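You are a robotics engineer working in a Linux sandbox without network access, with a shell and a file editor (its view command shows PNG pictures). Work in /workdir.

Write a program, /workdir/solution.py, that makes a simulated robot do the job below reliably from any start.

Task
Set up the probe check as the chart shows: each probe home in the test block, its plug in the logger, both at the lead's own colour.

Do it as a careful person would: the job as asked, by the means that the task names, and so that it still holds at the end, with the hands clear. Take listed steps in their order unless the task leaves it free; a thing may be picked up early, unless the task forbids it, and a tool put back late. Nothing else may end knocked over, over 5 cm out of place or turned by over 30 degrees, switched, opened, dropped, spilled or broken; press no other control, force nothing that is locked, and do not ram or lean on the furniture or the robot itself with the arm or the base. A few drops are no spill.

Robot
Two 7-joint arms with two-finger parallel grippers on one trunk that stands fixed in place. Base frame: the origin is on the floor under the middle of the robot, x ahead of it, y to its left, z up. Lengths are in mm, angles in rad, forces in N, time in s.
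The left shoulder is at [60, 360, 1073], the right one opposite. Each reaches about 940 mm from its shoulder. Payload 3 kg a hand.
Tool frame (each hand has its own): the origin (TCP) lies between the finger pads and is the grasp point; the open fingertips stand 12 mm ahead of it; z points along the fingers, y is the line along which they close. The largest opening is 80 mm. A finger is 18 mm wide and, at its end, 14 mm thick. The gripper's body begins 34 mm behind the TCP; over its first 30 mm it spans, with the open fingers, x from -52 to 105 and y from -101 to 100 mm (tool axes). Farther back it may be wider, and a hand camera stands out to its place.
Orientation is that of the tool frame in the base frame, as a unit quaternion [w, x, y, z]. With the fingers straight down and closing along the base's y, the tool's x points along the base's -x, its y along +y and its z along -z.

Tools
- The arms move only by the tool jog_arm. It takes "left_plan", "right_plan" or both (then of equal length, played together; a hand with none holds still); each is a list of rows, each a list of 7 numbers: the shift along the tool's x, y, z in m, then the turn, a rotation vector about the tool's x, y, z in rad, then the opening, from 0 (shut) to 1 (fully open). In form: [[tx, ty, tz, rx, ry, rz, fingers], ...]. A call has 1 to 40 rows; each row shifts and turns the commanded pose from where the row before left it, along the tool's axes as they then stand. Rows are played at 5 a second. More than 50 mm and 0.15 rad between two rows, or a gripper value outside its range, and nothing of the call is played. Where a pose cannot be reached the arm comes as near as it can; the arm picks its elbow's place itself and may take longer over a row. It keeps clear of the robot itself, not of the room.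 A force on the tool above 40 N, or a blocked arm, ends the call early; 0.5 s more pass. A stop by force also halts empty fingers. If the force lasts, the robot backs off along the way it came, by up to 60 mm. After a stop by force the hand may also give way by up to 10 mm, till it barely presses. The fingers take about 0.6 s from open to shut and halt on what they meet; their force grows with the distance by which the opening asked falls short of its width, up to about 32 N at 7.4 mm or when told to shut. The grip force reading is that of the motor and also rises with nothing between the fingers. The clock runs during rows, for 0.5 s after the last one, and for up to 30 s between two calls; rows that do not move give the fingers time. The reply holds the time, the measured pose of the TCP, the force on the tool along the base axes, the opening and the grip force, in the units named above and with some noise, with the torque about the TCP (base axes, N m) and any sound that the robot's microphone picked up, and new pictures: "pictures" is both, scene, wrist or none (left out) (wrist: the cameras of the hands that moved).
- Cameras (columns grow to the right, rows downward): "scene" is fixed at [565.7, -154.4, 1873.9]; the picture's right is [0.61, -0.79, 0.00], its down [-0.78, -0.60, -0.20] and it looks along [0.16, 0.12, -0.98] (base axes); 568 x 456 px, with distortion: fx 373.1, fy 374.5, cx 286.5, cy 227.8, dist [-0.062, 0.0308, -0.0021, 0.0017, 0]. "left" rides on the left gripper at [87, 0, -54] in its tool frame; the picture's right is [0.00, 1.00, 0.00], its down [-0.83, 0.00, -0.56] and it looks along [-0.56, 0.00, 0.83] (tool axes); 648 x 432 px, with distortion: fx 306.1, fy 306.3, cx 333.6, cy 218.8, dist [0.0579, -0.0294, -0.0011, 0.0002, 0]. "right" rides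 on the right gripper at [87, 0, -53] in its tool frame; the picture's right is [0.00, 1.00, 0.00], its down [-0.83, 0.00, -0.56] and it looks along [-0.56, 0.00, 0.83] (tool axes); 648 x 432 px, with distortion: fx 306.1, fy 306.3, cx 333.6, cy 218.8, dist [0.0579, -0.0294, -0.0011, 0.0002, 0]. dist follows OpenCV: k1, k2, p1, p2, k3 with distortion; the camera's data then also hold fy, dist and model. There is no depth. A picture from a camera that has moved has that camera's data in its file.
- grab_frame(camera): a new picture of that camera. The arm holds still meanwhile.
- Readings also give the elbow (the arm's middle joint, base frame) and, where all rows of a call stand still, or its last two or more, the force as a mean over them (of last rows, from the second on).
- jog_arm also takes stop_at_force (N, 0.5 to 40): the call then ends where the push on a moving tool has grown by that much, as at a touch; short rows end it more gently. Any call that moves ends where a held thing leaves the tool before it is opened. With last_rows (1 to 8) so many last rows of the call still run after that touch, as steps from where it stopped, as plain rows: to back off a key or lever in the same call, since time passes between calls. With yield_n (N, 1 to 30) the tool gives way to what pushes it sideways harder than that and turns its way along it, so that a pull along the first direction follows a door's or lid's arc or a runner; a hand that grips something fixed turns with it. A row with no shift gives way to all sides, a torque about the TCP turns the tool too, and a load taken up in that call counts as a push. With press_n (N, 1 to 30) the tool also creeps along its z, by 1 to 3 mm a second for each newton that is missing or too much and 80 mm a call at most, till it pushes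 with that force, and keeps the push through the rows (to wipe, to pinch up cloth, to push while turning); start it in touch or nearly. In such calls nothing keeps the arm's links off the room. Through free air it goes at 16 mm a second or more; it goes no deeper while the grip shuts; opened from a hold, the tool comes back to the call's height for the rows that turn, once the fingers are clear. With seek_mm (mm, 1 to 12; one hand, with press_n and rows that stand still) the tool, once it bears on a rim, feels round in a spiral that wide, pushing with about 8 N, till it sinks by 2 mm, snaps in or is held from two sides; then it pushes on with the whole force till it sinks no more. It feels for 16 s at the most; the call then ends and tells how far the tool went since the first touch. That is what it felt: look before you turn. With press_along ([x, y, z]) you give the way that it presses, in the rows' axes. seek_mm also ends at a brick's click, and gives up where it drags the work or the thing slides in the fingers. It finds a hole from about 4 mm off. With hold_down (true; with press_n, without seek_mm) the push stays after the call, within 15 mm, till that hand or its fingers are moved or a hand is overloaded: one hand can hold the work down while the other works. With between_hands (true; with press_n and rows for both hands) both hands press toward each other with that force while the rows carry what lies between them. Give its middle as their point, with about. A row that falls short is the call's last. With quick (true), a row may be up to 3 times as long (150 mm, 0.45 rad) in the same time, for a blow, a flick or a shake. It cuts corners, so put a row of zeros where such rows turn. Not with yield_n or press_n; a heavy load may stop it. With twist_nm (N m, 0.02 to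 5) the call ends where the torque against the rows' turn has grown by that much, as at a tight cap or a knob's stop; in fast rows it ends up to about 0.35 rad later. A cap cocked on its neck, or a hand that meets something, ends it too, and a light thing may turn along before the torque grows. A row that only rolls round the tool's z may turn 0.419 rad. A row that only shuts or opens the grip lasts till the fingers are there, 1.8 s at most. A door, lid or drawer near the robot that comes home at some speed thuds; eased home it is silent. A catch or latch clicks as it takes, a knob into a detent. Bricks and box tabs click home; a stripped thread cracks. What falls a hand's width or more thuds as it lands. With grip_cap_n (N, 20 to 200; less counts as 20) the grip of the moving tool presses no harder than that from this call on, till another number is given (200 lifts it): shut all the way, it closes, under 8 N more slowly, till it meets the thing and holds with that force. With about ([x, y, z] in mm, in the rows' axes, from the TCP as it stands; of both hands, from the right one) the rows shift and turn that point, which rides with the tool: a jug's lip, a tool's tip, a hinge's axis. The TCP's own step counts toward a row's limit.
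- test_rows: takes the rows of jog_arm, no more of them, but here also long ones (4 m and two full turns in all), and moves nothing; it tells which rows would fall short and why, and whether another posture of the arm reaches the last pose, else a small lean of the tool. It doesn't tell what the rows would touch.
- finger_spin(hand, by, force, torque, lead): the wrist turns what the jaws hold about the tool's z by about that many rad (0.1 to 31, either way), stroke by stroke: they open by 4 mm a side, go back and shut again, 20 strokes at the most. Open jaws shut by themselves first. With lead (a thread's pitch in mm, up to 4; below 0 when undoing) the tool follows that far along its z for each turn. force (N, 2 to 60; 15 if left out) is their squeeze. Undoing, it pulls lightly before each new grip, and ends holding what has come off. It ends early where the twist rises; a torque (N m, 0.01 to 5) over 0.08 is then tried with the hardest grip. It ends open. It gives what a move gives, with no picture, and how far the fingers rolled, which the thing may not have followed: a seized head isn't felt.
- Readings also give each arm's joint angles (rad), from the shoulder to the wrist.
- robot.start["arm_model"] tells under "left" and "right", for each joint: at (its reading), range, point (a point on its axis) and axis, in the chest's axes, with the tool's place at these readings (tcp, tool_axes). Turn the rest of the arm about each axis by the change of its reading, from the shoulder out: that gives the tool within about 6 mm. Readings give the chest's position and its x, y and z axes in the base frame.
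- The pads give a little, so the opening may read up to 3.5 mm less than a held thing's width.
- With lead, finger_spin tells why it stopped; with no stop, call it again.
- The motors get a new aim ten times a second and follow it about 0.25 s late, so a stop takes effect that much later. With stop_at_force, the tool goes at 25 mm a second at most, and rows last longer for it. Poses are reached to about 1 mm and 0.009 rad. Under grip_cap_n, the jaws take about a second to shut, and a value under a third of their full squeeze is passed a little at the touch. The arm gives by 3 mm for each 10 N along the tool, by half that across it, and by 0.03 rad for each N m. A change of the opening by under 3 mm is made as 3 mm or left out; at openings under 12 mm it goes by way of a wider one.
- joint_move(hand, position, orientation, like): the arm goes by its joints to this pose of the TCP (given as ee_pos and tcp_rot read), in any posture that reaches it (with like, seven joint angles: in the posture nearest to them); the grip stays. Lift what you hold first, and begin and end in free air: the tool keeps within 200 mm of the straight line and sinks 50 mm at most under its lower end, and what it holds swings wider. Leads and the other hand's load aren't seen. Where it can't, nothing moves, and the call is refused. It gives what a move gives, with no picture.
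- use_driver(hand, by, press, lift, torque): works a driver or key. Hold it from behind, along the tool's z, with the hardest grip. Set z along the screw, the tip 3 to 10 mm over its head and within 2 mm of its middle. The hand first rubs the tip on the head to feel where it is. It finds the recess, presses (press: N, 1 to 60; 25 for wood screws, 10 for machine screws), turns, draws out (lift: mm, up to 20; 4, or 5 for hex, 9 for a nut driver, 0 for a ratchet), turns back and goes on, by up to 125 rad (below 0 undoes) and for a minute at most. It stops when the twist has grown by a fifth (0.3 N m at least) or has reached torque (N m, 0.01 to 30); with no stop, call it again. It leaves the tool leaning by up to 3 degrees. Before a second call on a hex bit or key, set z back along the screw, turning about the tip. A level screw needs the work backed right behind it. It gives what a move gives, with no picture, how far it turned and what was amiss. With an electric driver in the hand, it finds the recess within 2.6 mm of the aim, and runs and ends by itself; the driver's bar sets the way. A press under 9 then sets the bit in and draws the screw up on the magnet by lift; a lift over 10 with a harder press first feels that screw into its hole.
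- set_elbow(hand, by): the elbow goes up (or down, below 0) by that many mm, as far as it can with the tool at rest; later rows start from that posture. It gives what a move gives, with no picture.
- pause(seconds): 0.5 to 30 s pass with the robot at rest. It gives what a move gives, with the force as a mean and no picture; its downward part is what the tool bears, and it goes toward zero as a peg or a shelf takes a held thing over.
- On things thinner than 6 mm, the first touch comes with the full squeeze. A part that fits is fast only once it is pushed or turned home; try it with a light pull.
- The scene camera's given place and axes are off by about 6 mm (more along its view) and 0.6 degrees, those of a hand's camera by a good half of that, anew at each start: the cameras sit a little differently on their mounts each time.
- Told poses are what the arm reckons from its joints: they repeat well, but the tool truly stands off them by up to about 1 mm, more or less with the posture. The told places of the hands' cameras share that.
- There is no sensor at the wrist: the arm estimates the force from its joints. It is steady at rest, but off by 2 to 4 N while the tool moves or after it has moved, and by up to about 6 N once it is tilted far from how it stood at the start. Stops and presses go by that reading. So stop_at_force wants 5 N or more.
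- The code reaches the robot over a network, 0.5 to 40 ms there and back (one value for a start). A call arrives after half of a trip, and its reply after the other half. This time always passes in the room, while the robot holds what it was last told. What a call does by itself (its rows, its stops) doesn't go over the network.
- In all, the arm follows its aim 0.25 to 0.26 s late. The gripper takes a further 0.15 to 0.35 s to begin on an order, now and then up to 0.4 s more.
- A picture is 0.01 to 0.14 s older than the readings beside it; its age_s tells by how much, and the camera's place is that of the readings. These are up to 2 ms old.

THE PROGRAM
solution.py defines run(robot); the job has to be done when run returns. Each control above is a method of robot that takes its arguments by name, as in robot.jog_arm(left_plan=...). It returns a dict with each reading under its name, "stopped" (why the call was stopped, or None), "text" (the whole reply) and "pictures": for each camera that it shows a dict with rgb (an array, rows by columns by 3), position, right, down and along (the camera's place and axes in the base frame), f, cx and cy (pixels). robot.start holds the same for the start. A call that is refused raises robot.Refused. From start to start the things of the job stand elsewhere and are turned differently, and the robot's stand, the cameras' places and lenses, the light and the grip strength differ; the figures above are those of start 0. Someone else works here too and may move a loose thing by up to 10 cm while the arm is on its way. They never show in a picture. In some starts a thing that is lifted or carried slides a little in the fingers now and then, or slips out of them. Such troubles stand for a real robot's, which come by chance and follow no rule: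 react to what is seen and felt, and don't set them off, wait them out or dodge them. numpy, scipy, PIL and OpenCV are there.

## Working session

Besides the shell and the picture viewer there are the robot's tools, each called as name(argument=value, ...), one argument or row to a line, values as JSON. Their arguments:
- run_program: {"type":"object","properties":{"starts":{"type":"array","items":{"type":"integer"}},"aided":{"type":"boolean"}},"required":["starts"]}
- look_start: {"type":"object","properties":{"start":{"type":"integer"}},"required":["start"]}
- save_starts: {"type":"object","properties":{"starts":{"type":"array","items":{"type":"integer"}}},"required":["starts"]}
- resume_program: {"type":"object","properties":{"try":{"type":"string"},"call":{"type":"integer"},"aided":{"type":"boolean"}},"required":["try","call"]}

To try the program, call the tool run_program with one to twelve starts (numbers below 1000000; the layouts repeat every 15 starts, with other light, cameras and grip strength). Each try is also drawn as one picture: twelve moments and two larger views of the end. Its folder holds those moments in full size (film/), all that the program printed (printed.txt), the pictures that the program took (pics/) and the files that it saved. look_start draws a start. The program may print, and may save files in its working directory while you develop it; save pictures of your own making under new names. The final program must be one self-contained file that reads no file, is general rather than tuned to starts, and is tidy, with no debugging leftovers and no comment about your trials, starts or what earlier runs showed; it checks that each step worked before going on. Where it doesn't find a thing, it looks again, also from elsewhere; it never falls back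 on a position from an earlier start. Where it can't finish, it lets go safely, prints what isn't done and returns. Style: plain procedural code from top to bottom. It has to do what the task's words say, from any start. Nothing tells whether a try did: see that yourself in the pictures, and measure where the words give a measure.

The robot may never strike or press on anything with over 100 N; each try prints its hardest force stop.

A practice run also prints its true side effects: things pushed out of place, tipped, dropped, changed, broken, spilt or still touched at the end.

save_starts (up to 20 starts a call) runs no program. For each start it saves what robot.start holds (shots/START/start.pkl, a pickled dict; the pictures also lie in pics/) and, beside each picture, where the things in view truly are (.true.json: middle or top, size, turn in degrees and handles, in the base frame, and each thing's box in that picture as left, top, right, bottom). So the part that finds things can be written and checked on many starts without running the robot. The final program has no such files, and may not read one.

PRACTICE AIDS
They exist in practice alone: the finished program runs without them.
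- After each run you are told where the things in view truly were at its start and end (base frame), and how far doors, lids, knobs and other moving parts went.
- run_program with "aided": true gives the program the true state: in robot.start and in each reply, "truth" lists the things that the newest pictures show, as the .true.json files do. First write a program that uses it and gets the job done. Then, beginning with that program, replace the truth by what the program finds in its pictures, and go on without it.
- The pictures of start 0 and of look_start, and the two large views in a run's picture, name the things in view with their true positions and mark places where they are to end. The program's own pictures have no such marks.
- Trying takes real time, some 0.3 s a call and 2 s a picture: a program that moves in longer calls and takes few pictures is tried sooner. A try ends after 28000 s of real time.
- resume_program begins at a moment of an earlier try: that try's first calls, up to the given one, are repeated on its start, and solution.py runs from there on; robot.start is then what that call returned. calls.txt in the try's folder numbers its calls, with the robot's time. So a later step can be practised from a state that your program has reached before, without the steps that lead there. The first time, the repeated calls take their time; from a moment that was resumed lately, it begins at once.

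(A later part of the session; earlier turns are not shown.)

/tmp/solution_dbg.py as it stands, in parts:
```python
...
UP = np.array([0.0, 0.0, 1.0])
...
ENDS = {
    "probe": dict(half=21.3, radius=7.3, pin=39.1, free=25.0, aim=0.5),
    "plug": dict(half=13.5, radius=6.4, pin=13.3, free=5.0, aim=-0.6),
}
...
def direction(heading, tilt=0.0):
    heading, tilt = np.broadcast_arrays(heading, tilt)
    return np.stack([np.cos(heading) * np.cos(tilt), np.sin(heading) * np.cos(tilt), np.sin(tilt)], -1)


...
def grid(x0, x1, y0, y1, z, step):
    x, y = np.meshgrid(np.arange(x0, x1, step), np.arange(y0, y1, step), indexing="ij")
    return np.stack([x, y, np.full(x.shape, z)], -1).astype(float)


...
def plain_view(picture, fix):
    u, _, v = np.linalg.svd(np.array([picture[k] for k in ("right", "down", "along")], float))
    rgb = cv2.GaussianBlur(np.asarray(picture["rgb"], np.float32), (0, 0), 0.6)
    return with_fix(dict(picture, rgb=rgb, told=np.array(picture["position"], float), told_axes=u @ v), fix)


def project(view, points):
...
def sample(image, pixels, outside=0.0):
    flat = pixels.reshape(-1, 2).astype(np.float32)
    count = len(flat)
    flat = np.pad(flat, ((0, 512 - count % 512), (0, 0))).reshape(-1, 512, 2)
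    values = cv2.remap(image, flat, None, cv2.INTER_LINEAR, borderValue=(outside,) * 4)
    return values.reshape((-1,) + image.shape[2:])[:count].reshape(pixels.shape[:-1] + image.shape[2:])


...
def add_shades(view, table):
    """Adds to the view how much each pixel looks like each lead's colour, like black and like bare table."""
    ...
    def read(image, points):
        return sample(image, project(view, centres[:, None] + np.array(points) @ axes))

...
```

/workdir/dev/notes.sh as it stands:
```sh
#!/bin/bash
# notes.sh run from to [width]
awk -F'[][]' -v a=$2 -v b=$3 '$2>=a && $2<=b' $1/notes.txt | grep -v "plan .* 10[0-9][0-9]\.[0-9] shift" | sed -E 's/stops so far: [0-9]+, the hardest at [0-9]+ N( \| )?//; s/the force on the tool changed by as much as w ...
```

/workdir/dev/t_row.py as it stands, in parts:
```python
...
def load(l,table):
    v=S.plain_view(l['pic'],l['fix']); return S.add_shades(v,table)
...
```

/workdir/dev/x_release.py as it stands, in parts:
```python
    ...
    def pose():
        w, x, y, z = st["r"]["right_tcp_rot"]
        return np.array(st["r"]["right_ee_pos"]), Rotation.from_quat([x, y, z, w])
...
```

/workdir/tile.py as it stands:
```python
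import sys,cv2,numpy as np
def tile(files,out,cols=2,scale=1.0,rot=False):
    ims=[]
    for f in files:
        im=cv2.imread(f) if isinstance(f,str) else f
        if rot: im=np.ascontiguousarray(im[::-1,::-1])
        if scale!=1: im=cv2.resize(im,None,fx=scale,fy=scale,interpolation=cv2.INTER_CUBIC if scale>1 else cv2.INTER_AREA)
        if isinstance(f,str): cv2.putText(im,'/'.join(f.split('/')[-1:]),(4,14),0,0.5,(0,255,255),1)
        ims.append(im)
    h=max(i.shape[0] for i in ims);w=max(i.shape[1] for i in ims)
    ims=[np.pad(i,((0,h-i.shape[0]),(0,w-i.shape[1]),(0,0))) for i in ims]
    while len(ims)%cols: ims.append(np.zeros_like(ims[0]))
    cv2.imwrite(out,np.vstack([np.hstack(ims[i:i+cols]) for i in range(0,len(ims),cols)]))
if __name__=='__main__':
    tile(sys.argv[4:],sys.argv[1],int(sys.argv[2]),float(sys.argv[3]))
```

View /workdir/pics/a.png

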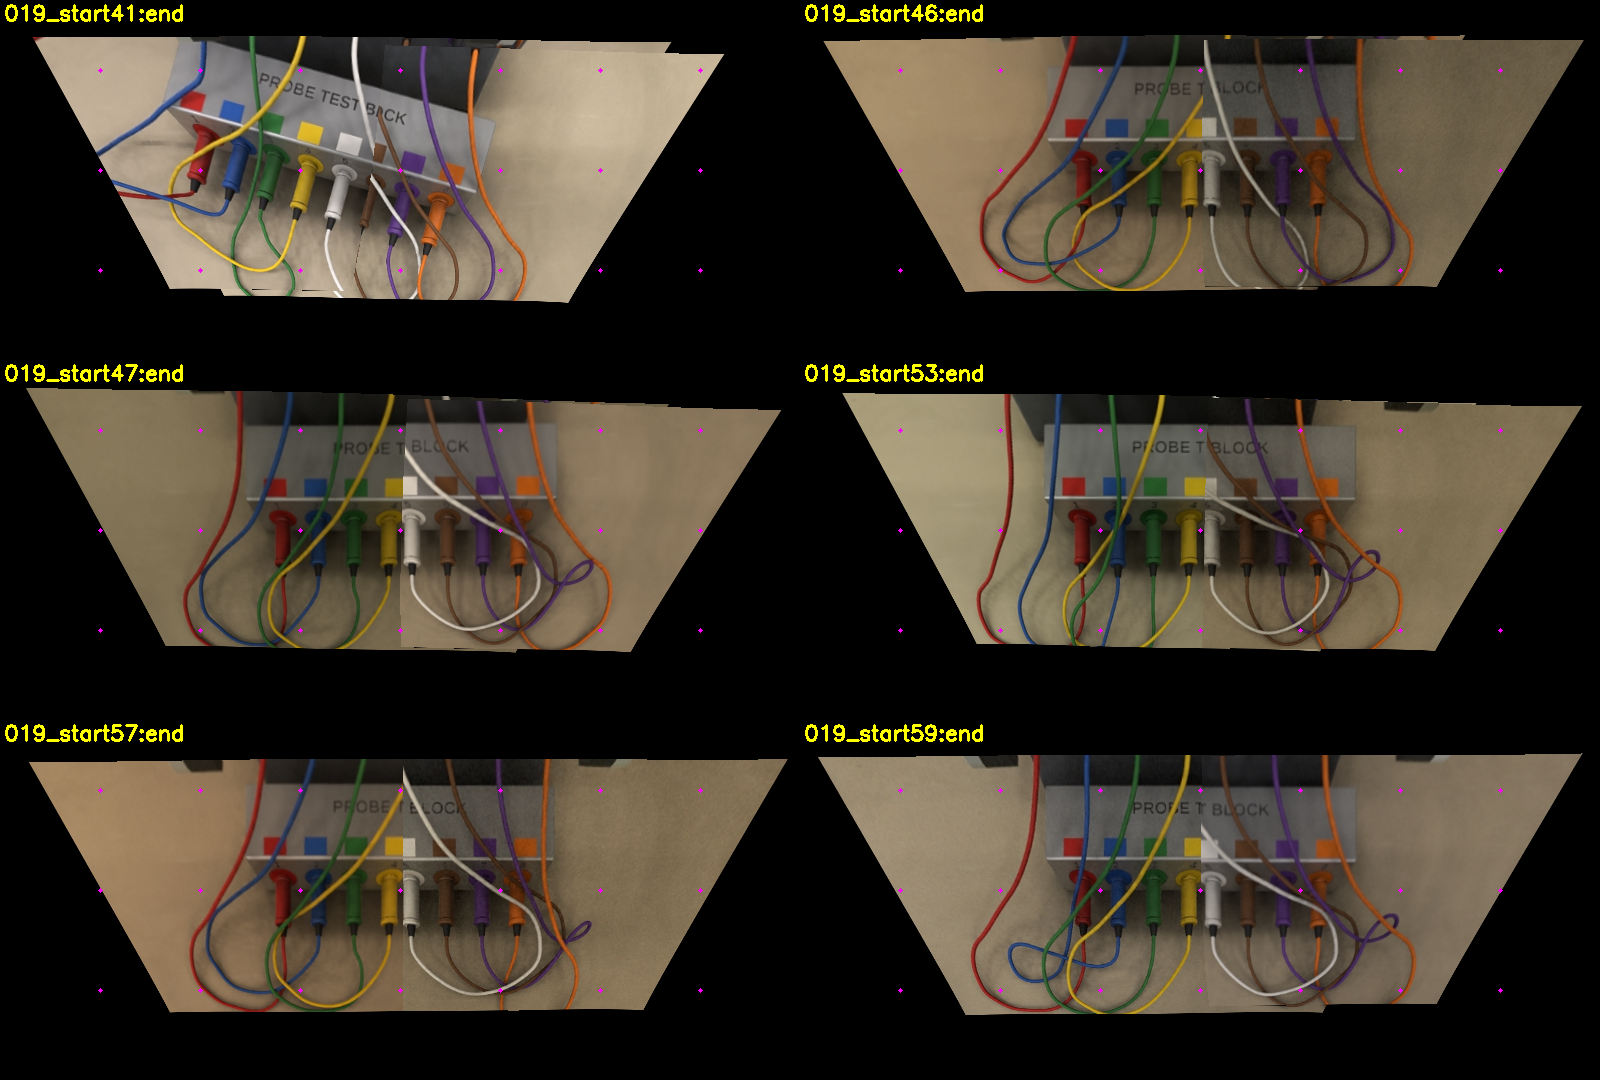

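```bash
cd /workdir && cat > dev/t_crowd.py <<'E'
import pickle,glob,sys,numpy as np,re,cv2
src=''.join(open(f'dev/{n}.py').read() for n in('p1_look','p2_move','p3_pick','p4_seat'))
exec('\n'.join(l for l in src.split('\n') if not l.endswith('#DEBUG')))
out=[]
for run in sorted(glob.glob('runs/01[6-9]*')):
    try: L=pickle.load(open(run+'/log.pkl','rb'))
    except Exception as e: continue
    notes=open(run+'/notes.txt').read()
    H={int(a):np.array(b.split(),float) for a,b in re.findall(r'\[(\d+)\] hover \[([^\]]*)\]',notes)}
    for i,l in enumerate(L):
        if l.get('tag')=='hover' and l['call'] in H and i+1<len(L) and L[i+1].get('tag')=='lifted':
            out.append(dict(run=run[5:],hover=l,lifted=L[i+1],pose=H[l['call']]))
print(len(out))
for o in out:
    for k in('hover','lifted'):
        o[k]['truth']=None
pickle.dump(out,open('/tmp/hovers.pkl','wb'))
E
python dev/t_crowd.py; ls -la /tmp/hovers.pkl; free -g
```

```text
407
-rw-r--r-- 1 agent agent 684411603 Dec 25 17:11 /tmp/hovers.pkl
               total        used        free      shared  buff/cache   available
Mem:               3           0           1           0           2           3
Swap:              0           0           0
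```

```bash
cd /workdir && cat > dev/t_crowd2.py <<'E'
import pickle,glob,sys,numpy as np,re,cv2
src=''.join(open(f'dev/{n}.py').read() for n in('p1_look','p2_move','p3_pick','p4_seat'))
exec('\n'.join(l for l in src.split('\n') if not l.endswith('#DEBUG')))
O=pickle.load(open('/tmp/hovers.pkl','rb'))
R=[]
for o in O:
    l=o['hover']; kind,colour=l['job']; pose=o['pose']
    v=add_shades(plain_view(l['pic'],l['fix']),l['table'])
    loc=grid(-50,50,-30,30,0,0.5)
    ax=np.array([direction(pose[3]),direction(pose[3]+np.pi/2),UP])
    r={}
    for name,dz in(('mid',-2),):
        px=project(v,pose[:3]+loc@ax+dz*UP)
        r['rgb']=sample(np.asarray(l['pic']['rgb'],np.float32),px).astype(np.uint8)
        r['bare']=sample(v['bare'],px,1.0); r['black']=sample(v['black'],px)
        r['shades']={c:sample(s,px).astype(np.float16) for c,s in v['shades'].items()}
    r.update(run=o['run'],call=l['call'],kind=kind,colour=colour,pose=pose,cam=(v['position']-pose[:3])@ax.T,lifted=np.asarray(o['lifted']['pic']['rgb'])[150:400,230:440].copy())
    R.append(r)
pickle.dump(R,open('/tmp/patches.pkl','wb'))
E
time python dev/t_crowd2.py
cat > dev/t_crowd3.py <<'E'
import pickle,sys,numpy as np,cv2
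src=''.join(open(f'dev/{n}.py').read() for n in('p1_look',))
exec('\n'.join(l for l in src.split('\n') if not l.endswith('#DEBUG')))
sys.path.insert(0,'/workdir')
from tile import tile
R=pickle.load(open('/tmp/patches.pkl','rb'))
loc=grid(-50,50,-30,30,0,0.5); a,b=loc[...,0],np.abs(loc[...,1])
for r in R:
    sh=ENDS[r['kind']]
    own=cv2.dilate(np.maximum(r['shades'][r['colour']].astype(np.float32),r['black']),np.ones((7,7),np.uint8))>0.4
    own|=(np.abs(a)<sh['half']+2)&(b<sh['radius']+1)
    own|=(a>0)&(a<sh['half']+sh['pin']+8)&(b<3.5)
    m=(r['bare']<0.5)&~own
    m=cv2.morphologyEx(m.astype(np.uint8),cv2.MORPH_OPEN,np.ones((4,4),np.uint8))>0
    zone=(np.abs(a)<sh['half']+12)&(b<13)
    r['m']=m&zone; r['area']=r['m'].sum()/4
R.sort(key=lambda r:-r['area'])
print([round(r['area']) for r in R[:80]])
ims=[]
for r in R[int(sys.argv[1]):int(sys.argv[2])]:
    im=r['rgb'][:,:,::-1].copy()
    cs,_=cv2.findContours(r['m'].astype(np.uint8),0,1); cv2.drawContours(im,cs,-1,(255,0,255),1)
    im=np.hstack([np.pad(im,((0,50),(0,0),(0,0))),r['lifted'][:,:,::-1]])
    cv2.putText(im,f"{r['run']} {r['call']} {r['area']:.0f}",(2,240),0,0.5,(0,255,255),1)
    ims.append(im)
tile(ims,'/workdir/pics/a.png',5,1)
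E
python dev/t_crowd3.py 0 30
```

```text
[166, 158, 149, 142, 136, 136, 129, 125, 109, 109, 106, 94, 87, 86, 84, 79, 75, 73, 73, 70, 69, 66, 61, 59, 59, 58, 53, 51, 40, 36, 30, 24, 23, 23, 18, 15, 12, 9, 7, 7, 6, 4, 3, 0, 0, 0, 0, 0, 0, 0, 0, 0, 0, 0, 0, 0, 0, 0, 0, 0, 0, 0, 0, 0, 0, 0, 0, 0, 0, 0, 0, 0, 0, 0, 0, 0, 0, 0, 0, 0]
real	0m52.407s
user	0m48.053s
sys	0m4.088s
```

View /workdir/pics/a.png

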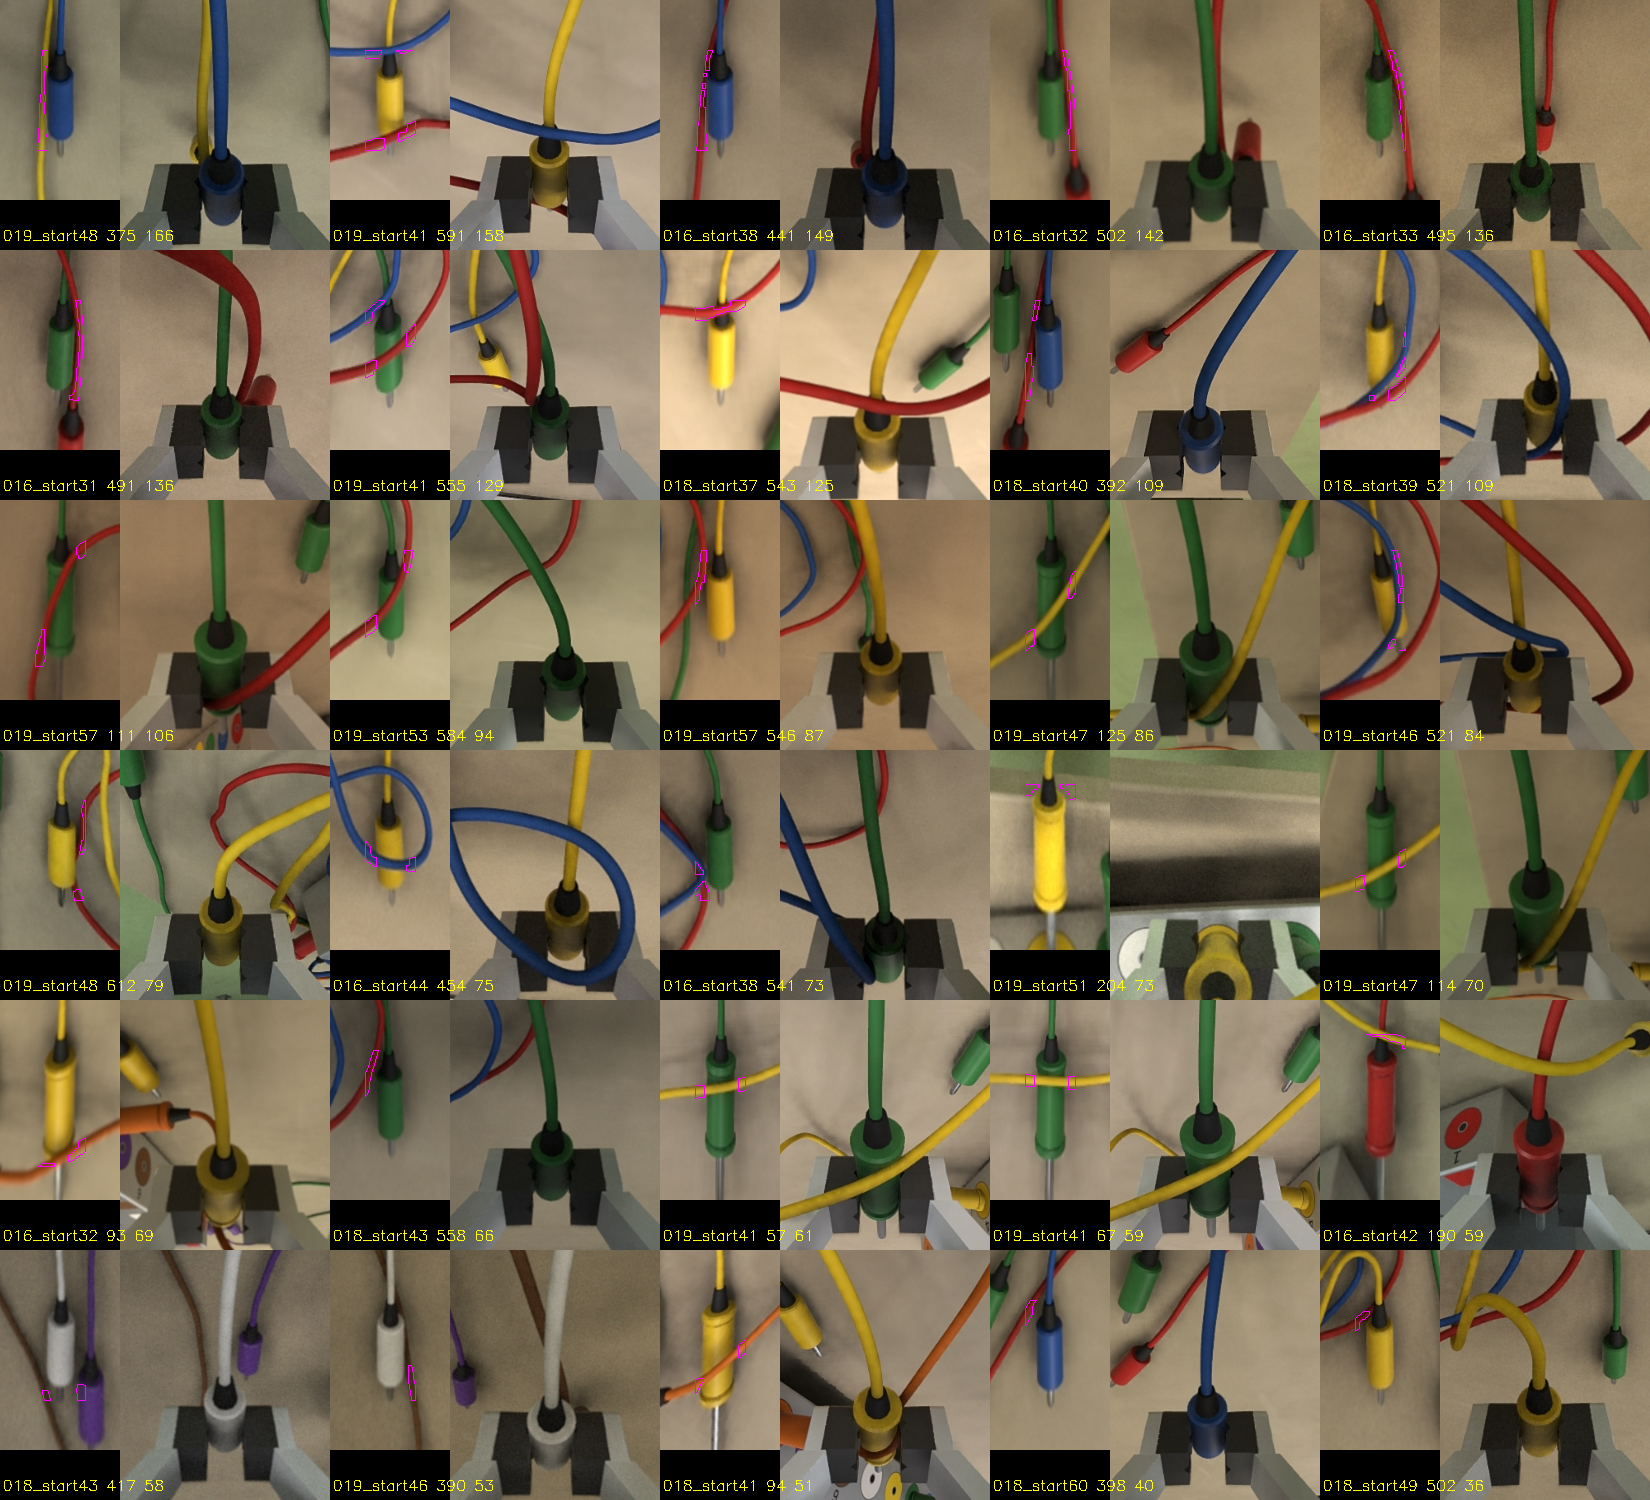

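```bash
cd /workdir && dev/notes.sh runs/019_start41 74 90 170 | grep -v "plan "; echo; dev/notes.sh runs/019_start57 118 142 170 | grep -v "plan "; echo;  dev/notes.sh runs/019_start57 546 566 170 | grep -v "plan "
```

```text
[74] l 201.6 [566.6 116.4 756.1] [-75.2 11.9 -0.1] err F [1.1, 0.4, 0.7] o 24.7 
[75] l 202.9 [564.7 127.1 804.3] [-75.2 11.9 -0.1] err [0.7 0.7 -0.7] F [-0.1, 0.7, 0.8] o 24.7 
[76] l 206.8 [566.1 120.3 970.5] [-0.2 -10.3 -0.1] err [-0.1 0.1 0.5] F [-0.1, 0.1, -1.0] o 79.7 
[77] l 214.3 [550.8 182.8 837.4] [-75.2 12.4 0.4] err [1. 0.2 -0.4] F [1.0, -0.7, 0.7] o 29.7 
[77] hover [555.54 155.62 742. 1.82 0.]
[78] l 216.2 [551.4 170.1 812.8] [-75.6 11.5 0.] err [-0.4 -0.2 -0.5] F [-0.8, -0.7, 0.5] o 19.6 
[79] l 217.5 [553.6 162.6 776.6] [-75.5 12.2 -0.2] err [-0.1 -0. 0.5] F [0.9, -0.3, 0.4] o 19.6 
[80] l 219.2 [555. 158.4 753.8] [-75.5 12.2 -0.2] err [0.1 0.2 0.7] F [-2.0, 2.1, 2.9] o 19.4 
[81] l 220.3 [555.1 158.7 754.2] [-75.5 12.1 -0.1] err F [-0.1, -0.6, -0.1] o 6.7 stopped in row 1 (left hand): the force on the tool passed its limit at 40 N (the readin
[81] spot [578. 332. 743.] 4.4
[82] l 226.8 [577.9 332.3 772.7] [-75.5 12.1 -0.1] err [-0.1 0.3 -0.3] F [0.4, 2.1, 1.3] o 1.6 
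[83] l 227.9 [577.6 332.3 772.6] [-75.5 12.1 -0.1] err F [1.0, 1.9, 0.3] o 1.6 
[84] l 229.6 [577.6 332.3 772.6] [-75.5 12.1 -0.1] err F [0.8, 2.0, 0.3] o 29.7 
[85] l 230.9 [575.8 342.6 822.] [-75.5 12.1 -0.1] err [0.8 0.1 0.5] F [0.5, 0.6, 0.3] o 29.7 
[86] l 234.6 [581.4 226.1 939.4] [0. -9.6 0.1] err [-0.7 0. -0.6] F [0.0, 1.3, -1.6] o 79.9 
[87] l 240.0 [570.5 313.3 837.6] [-85.4 12. -0.2] err [-0.3 -0.4 -0.2] F [-0.6, 0.9, -0.3] o 30.1 
[87] hover [572.08 293.31 747.3 -1.5 0.]
[88] l 242.8 [570.9 306.4 813.4] [-86.2 12. -0.1] err [-0.3 0.1 0.1] F [1.7, 0.5, 0.7] o 25.0 
[89] l 244.1 [572.2 299. 775.9] [-86.2 11.9 -0.1] err [0.5 0.6 -0.2] F [0.9, 0.2, 0.8] o 25.0 
[90] l 245.8 [572.3 293.5 754.8] [-86.2 11.9 -0.1] err [0.3 -0.4 0.2] F [0.5, 0.5, -0.2] o 25.0 

[118] l 284.9 [580.4 243.6 756.3] [-65.9 12.2 -0.] err F [1.2, 1.2, 0.3] o 24.1 
[119] l 286.3 [576.8 253. 805.5] [-65.8 12.2 -0.] err [0.7 -0.3 0.3] F [1.9, -0.5, -1.4] o 24.1 
[120] l 290.8 [590.5 242.2 940.2] [-0.1 -10.4 0.1] err [-0.1 -0.9 0.2] F [0.9, -0.1, -0.1] o 79.9 
[121] l 292.7 [619.9 174.1 969.8] [-0.1 -9.8 0.1] err [-0.1 -0.1 -0.2] F [-1.9, 1.5, -1.5] o 79.9 
[122] l 295.1 [749.6 215.3 969.8] [0.4 -9.8 0.1] err [-0.4 1.1 -0.2] F [0.8, -0.2, -0.8] o 79.9 
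[123] l 298.1 [579.7 -5.6 941.8] [-0.1 -10.1 -0.4] err [-0.3 0.2 1.8] F [1.8, 0.3, 0.0] o 79.9 
[124] l 300.1 [735.2 14.1 999.8] [0. -10.1 0.] err [-24.8 -0.1 -0.2] F [0.8, -1.0, -1.8] o 79.9 left hand out of reach, approached as far as the arm can: row 5 (row 5: th
[125] l 303.9 [659. 253.8 941.] [-69.9 -10.1 0.1] err [-1. -0.4 1.] F [-0.1, -1.5, -0.7] o 79.9 
[126] l 307.6 [573.7 261.9 837.] [-66.8 12.1 0.2] err [0.4 0.6 -0.8] F [0.9, 0.3, -1.2] o 30.0 
[127] l 311.5 [591.5 243.8 919.5] [0.3 -10.2 0.4] err [0.6 0.1 -0.5] F [1.4, 0.5, -2.5] o 79.9 
[128] l 313.6 [580.1 244.2 970.5] [-0.5 -9.9 -0.4] err [-0.4 -0.4 0.5] F [-0.1, 0.6, -0.7] o 79.9 
[129] l 320.2 [536.4 329.1 838.3] [-59.3 12. -0.2] err [-1. 0.6 0.5] F [0.5, -0.6, -0.8] o 30.0 
[129] hover [548.88 309.66 742. -1.07 0.]
[130] l 322.1 [542.3 322.7 813.4] [-61.5 11.7 0.1] err [0.7 -0.3 0.1] F [1.9, 0.0, -1.9] o 19.8 
[131] l 323.4 [545.3 316.2 776.] [-61.4 12.1 0.3] err [-0.1 0.2 -0.1] F [1.1, 0.8, 0.1] o 19.8 
[132] l 325.1 [547.7 311.6 754.1] [-61.3 12.2 -0.3] err [0.1 -0.4 1.] F [0.1, 0.4, 3.6] o 19.8 
[133] l 326.1 [547.3 312. 754.] [-61.3 12.2 0.1] err F [1.0, -0.4, 1.4] o 11.2 stopped in row 1 (left hand): the force on the tool passed its limit at 40 N (the readings 
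[133] spot [688. 440. 743.] 2.4
[134] l 332.9 [688.4 439.4 772.6] [-61.3 12.2 -0.] err [0.4 -0.6 -0.4] F [-1.2, 1.0, -0.4] o 0.0 
[135] l 334.0 [688.3 439.3 772.5] [-61.3 12.2 -0.] err F [-1.2, 1.2, -0.8] o 0.0 
[136] l 336.0 [688.3 439.3 772.5] [-61.3 12.2 -0.] err F [-1.2, 1.2, -0.7] o 30.0 
[137] l 337.3 [683.8 448.7 821.1] [-61.3 12.2 -0.] err [0.5 0.2 -0.3] F [-0.1, -0.5, -0.6] o 30.0 
[138] l 340.6 [644.6 341.9 940.2] [0. -10. 0.1] err [0.3 -0.4 0.2] F [2.3, 1.4, -1.7] o 79.9 
[139] l 343.3 [619.6 174.7 970.] [0. -10. 0.1] err [-0.4 0.5 0.] F [-0.2, 2.9, -0.7] o 79.9 
[140] l 345.6 [749.8 214.2 969.6] [-0.1 -10.2 -0.2] err [-0.2 0. -0.4] F [1.0, -1.9, -0.9] o 79.9 
[141] l 348.8 [580.8 -6.1 940.5] [0.1 -10.1 0.] err [0.8 -0.3 0.5] F [0.3, 1.2, -1.3] o 79.9 
[142] l 351.5 [736.4 14.4 999.1] [0.1 -10. -0.1] err [-23.6 0.2 -0.9] F [1.3, 1.4, -1.6] o 79.9 left hand out of reach, approached as far as the arm can: row 5 (row 5: th

[546] l 1294.5 [568.4 158.4 837.6] [43.7 12.1 -0.1] err [-0.4 -1.3 -0.2] F [-1.3, 1.4, -2.6] o 29.7 
[546] hover [587.32 174.36 746.4 0.71 0.]
[547] l 1298.8 [570.7 165.9 812.7] [25.6 12.1 0.2] err [-0. 1. -0.6] F [0.8, -0.1, -1.6] o 29.7 
[548] l 1300.1 [577.8 168.1 776.4] [25.6 12.1 0.2] err [-0. -0.3 0.3] F [-0.9, 0.8, -2.9] o 29.7 
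[549] l 1301.8 [582. 169.2 756.7] [25.9 12.3 -0.5] err [0. -1.1 2.1] F [-2.0, 1.1, 2.9] o 29.7 
[550] l 1303.5 [582.6 168.9 756.7] [25.7 12.1 -0.3] err F [-1.2, -0.6, 1.8] o 11.6 
[551] l 1305.6 [578.2 168.5 814.3] [25.8 12. -0.] err [-0.6 1.3 -2.] F [1.5, 0.9, -4.1] o 11.6 
[551] hold [-5.53 0.21 12.69] yaw -0.19 pitch 13.14 share 0.89
[551] spot [724. 172. 743.] 4.5
[552] l 1309.7 [719.3 166.9 829.7] [34.7 12. -0.8] err [1.8 -0.3 44.2] F [2.7, -2.6, 1.0] o 11.6 stopped in row 14 (left hand): the force on the tool passed its limit at 
[553] l 1310.4 [717.9 167.8 828.7] [34.8 12.1 -0.3] err [0.4 0.6 73.2] F [-0.4, 1.5, 0.5] o 11.6 stopped in row 1 (left hand): the force on the tool passed its limit at 4
[554] l 1311.7 [717.8 167.8 828.6] [34.9 12.1 -0.3] err F [0.0, 1.2, -1.6] o 22.4 heard: thud | 
[555] l 1313.1 [709.6 162. 878.2] [34.9 12.1 -0.3] err [0.5 -0. 0.7] F [0.9, -0.1, -2.1] o 22.4 
[556] l 1315.8 [733.7 172.1 939.7] [0. -10. 0.1] err [-0.3 0.1 -0.3] F [1.8, 0.5, -1.8] o 79.9 
[557] l 1320.8 [692.8 163.8 839.] [18.7 11.8 -4.1] err [0.2 -0.1 -0.3] F [0.1, 1.6, -1.2] o 30.4 
[557] hover [717.32 165.31 746.4 0.32 0.]
[558] l 1325.6 [698.9 164.4 815.2] [18.6 12.2 -3.8] err [-0.7 -0.1 0.3] F [1.5, -0.3, -1.5] o 23.1 
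[559] l 1326.9 [708. 164.5 778.2] [18.7 11.8 -4.1] err [0.1 -0. 0.4] F [2.0, 0.0, -3.2] o 23.1 
[560] l 1328.6 [713.3 164.9 756.6] [18.1 11.8 -4.1] err [0.6 0.4 0.3] F [-0.6, 2.0, -2.3] o 23.1 
[561] l 1330.3 [712.8 165.1 756.4] [18.3 12. -4.5] err F [1.1, 1.3, -2.2] o 11.6 
[562] l 1332.4 [708.5 165. 816.] [18.1 12. -4.1] err [0.1 -0.3 0.1] F [0.3, 2.1, -3.5] o 11.6 
[562] hold [-3.22 0.32 12.4] yaw -0.31 pitch 11.22 share 0.96
[562] spot [724. 172. 743.] 4.5
[563] l 1335.9 [719.7 168.3 829.9] [34.8 12.2 -0.2] err [0.2 -0.2 44.4] F [-0.6, 1.6, -2.2] o 11.6 stopped in row 10 (left hand): the force on the tool passed its limit a
[564] l 1337.0 [720.1 167.9 828.1] [34.7 12.4 -0.9] err [0.6 -0.6 72.6] F [1.7, 0.2, -1.4] o 11.6 stopped in row 3 (left hand): TOUCH
[565] l 1338.5 [719.3 168.1 828.9] [35. 12.2 -0.2] err F [-1.2, 1.8, 1.3] o 22.4 
[566] l 1339.8 [710.9 161.8 876.8] [35.1 12.2 0.2] err [0.4 -0.4 -1.] F [1.4, -0.5, -2.6] o 22.4 
```

```bash
cd /workdir && dev/notes.sh runs/019_start51 160 200 200 | grep -v "plan " | grep -v "\] row"
```

```text
[160] r 399.8 [584.9 -47. 891.2] [0. 12.1 -0.3] err [0.1 -0.7 1.2] F [-0.7, -0.1, 0.5] o 12.6 
[161] r 401.8 [595.5 -45.9 835.8] [-0.1 11.2 0.2] err [0.4 0.1 0.1] F [-0.1, 0.7, 0.7] o 12.6 
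[161] hold [1.46 1.02 7.48] yaw 0.39 pitch 10.06 share 0.91
[162] r 405.4 [610.3 -48.1 770.7] [-0.6 10.3 -0.1] err [-0.4 -1.3 0.7] F [0.1, -1.1, 0.8] o 12.6 
[162] hold [2.25 1.08 6.89] yaw 0.32 pitch 10.48 share 0.94
[162] offset [-16.27 -0.85 0.91] [0.15 -0.16]
[163] r 407.7 [619. -46.8 768.9] [-0.6 10.3 -0.1] err [0.4 0.5 -0.9] F [-0.4, -0.1, 0.2] o 12.6 
[163] hold [2.3 0.86 6.4] yaw 0.22 pitch 10.43 share 0.94
[163] offset [-7.73 0.23 -0.55]
[164] r 409.4 [621.7 -47.1 769.9] [-0.6 10.3 -0.1] err [-0. -0.1 0.4] F [0.0, 0.0, -0.2] o 12.6 
[164] offset [-5.03 -0.05 0.45]
[165] r 410.3 [624.5 -47.4 770.1] [-0.6 10.3 -0.1] err [-0.2 -0.3 0.6] F [0.3, -0.5, -0.2] o 12.6 
[165] offset [-2.22 -0.34 0.65]
[166] r 412.0 [632.9 -46.6 769.] [-0.7 10.2 -0.1] err [0.2 0.7 -0.8] F [0.0, -0.6, 0.0] o 12.6 
[166] hold [2.26 0.73 6.17] yaw -0.02 pitch 9.75 share 0.8
[166] entered [5.98 0.18 0.08]
[167] r 414.3 [640.5 -47.1 769.1] [-0.7 10.2 -0.1] err [0.1 -0.5 0.1] F [0.0, 0.2, 0.2] o 12.6 
[167] ! left 14.0
[168] r 415.6 [640.5 -47.4 769.] [-0.7 10.2 -0.1] err F [-0.2, -1.1, 0.2] o 22.4 
[169] r 416.9 [631.4 -46.3 818.6] [-0.7 10.3 -0.1] err [-0.2 0.9 0.4] F [-0.7, -0.9, 0.6] o 22.4 
[170] r 420.6 [390.3 -449.4 1030.9] [0. -0. 0.3] err [0.3 0.6 0.9] F [-0.1, 1.2, 0.6] o 22.4 
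[171] r 421.9 [390.5 -449.6 1030.6] [-0.1 -0.1 0.1] err F [-0.7, 0.2, 1.3] o 22.4 
[171] ! posture -0.527 -0.15
[172] l 426.5 [645.9 -47.8 825.7] [-0.3 11.8 -0.1] err [-2.4 -1.2 0.4] F [-1.2, 0.3, -0.7] o 49.6 
[172] in socket yellow probe 26.5 [0. 3.41] [638.64 -47.41 759.85] 1.18
[173] l 428.2 [624.2 -47.3 788.3] [-0.6 15.3 -0.4] err [-0.1 0. 0.4] F [-1.7, 0.3, -2.0] o 21.4 
[174] l 429.9 [630.1 -47.8 766.5] [-0.3 15.6 0.2] err [-0.1 -0.4 -0.2] F [-1.7, -0.8, -2.3] o 21.4 
[175] l 431.6 [630.1 -47.4 766.2] [-0.3 15.7 0.2] err F [-2.4, 0.8, -1.8] o 12.2 
[176] l 432.7 [630.1 -47.5 766.2] [-0.2 15.7 0.3] err F [-2.3, 0.9, -1.8] o 12.2 
[176] hold [-7.22 -0.26 12.25] yaw -0.06 pitch 14.84 share 0.78
[177] l 435.1 [630.2 -47.8 766.5] [-0.2 15.7 0.3] err F [-1.8, -0.5, -1.5] o 19.0 
[178] l 436.4 [616.5 -48.3 814.5] [-0.2 15.7 0.3] err [-0.1 -0.3 -0.1] F [-0.3, 0.9, -1.3] o 19.0 
[179] l 437.8 [648.5 -46.9 825.7] [-0.7 11.9 0.1] err [0.2 0.7 0.1] F [-1.4, 1.3, -0.6] o 50.0 
[179] in socket yellow probe 26.5 [0. 3.41] [638.51 -47.43 759.85] 1.17
[180] l 439.5 [624.2 -47.8 787.5] [-0.1 15.1 -0.2] err [0. -0.5 -0.4] F [-0.2, 0.3, -1.3] o 21.1 
[181] l 441.2 [630.4 -47. 767.2] [-0.7 15.4 0.2] err [0.4 0.4 0.5] F [-1.0, -0.4, -0.9] o 21.1 
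[182] l 442.9 [630.3 -47.1 766.9] [-0.6 15.4 0.1] err F [-1.4, -1.6, 0.0] o 12.2 
[183] l 444.1 [630.4 -47. 766.9] [-0.5 15.4 0.2] err F [-1.6, -1.3, -0.1] o 12.2 
[183] hold [-7.06 -0.43 12.64] yaw 0.04 pitch 14.59 share 0.8
[184] l 446.8 [630.4 -46.9 766.9] [-0.5 15.4 0.2] err F [-0.8, -0.8, -0.1] o 19.0 
[185] l 448.1 [616.7 -47.2 814.7] [-0.5 15.4 0.2] err [-0.4 -0.3 -0.4] F [-0.6, 0.3, -2.1] o 19.0 
[186] l 449.4 [648.1 -47.2 826.7] [-0.2 12.1 -0.1] err [-0.3 0.4 0.9] F [-1.7, 0.0, -0.3] o 50.0 
[186] in socket yellow probe 26.5 [0. 3.41] [638.38 -47.5 759.87] 1.18
[187] l 451.1 [624.5 -47.7 787.8] [-0.4 15.6 -0.2] err [0.5 -0.3 -0.1] F [-2.1, -0.3, -1.8] o 21.1 
[188] l 452.8 [629.8 -47.4 766.5] [-0.6 15.2 0.3] err [-0.1 0. -0.2] F [-0.3, 0.0, -1.1] o 21.1 
[189] l 454.6 [629.6 -47.3 766.2] [-0.5 15.2 0.3] err F [0.0, 0.2, -0.8] o 12.2 
[190] l 455.7 [629.6 -47.3 766.2] [-0.5 15.2 0.3] err F [-0.5, 0.7, -0.8] o 12.2 
[190] hold [-7.35 -0.01 11.97] yaw 0.07 pitch 14.37 share 0.86
[190] steady [713.1 -187.63 805.39] 142 0 28 142.79123176182077
[191] r 460.2 [713.4 -192.1 816.4] [-0.3 0.1 42.7] err [0.3 1.5 1.] F [0.8, -1.1, 0.4] o 0.0 
[192] r 462.0 [712.6 -188.3 804.] [-0.3 0. 42.7] err [-0.5 -0.7 4.6] F [0.3, -0.4, 1.5] o 0.0 stopped in row 6 (right hand): TOUCH
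[193] r 463.9 [712.5 -188.3 803.8] [-0.3 0.5 42.9] err F [-1.9, -0.6, 26.4] o 0.0 
[194] l 464.9 [627.3 -47.6 766.4] [-0. 15.5 0.1] err [30.1 -0.6 0.2] F [-0.7, -1.4, -1.6] o 12.2 stopped in row 3 (right hand): the force on the tool passed its limit at 40 N (the readings are from af
[195] l 466.7 [606.5 -46.2 770.7] [0.3 14.8 -0.1] err [6.1 0.9 -2.4] F [11.5, -5.1, -8.3] o 12.9 
[195] hold [-8.64 0.3 13.19] yaw 2.58 pitch 16.07 share 0.86
[195] offset [-7.36 4.66 -4.52] [3.11 -1.28]
[196] l 469.8 [596.5 -45.5 771.1] [0.3 14.7 -0.3] err [0.6 0.6 0.4] F [13.7, -3.5, -9.0] o 12.6 
[197] r 471.8 [712.6 -249.1 889.6] [-0.2 0.4 42.9] err [0.2 1.7 -1.3] F [0.8, 0.3, -0.3] H[9.1, 0.7, -8.3] o 0.0 
[198] r 474.7 [389.8 -450.2 1029.2] [-0.1 0.1 0.2] err [-0.2 -0.2 -0.8] F [0.5, -0.2, -0.1] H[8.8, 2.7, -9.3] o 0.0 
[199] l 476.9 [595.7 -50. 865.5] [-1. 12.1 -0.4] err [-2.7 -2.5 80.] F [-1.2, 0.3, -1.5] o 0.0 stopped in row 8 (left hand): the held thing left the tool; the commanded pose is now the measured one
[200] l 480.7 [596.8 -48.5 799.9] [-0.6 11.9 -0.2] err [-1.6 -1. 44.4] F [0.7, 0.3, -0.4] o 0.0 stopped in row 16 (left hand): TOUCH
```

```bash
cd /workdir && python dev/t_crowd3.py 30 45 >/dev/null; cp pics/a.png pics/b.png; python - <<'E'
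import pickle,sys,numpy as np,cv2
sys.path.insert(0,'/workdir')
from tile import tile
ims=[]
for run in ('019_start48','019_start46','018_start43'):
    S=pickle.load(open(f'runs/{run}/state.pkl','rb'))
    W=[pickle.loads(S[k]) for k in sorted(S)]
    for w in (W[3],W[8]):
        c=(w['clutter'][::-1,::-1]*255).astype(np.uint8)
        ims.append(cv2.cvtColor(c,cv2.COLOR_GRAY2BGR))
tile(ims,'pics/a.png',2,1.55)
E
python tile.py pics/c.png 1 1 pics/b.png pics/a.png
```

```text
(no output)
```

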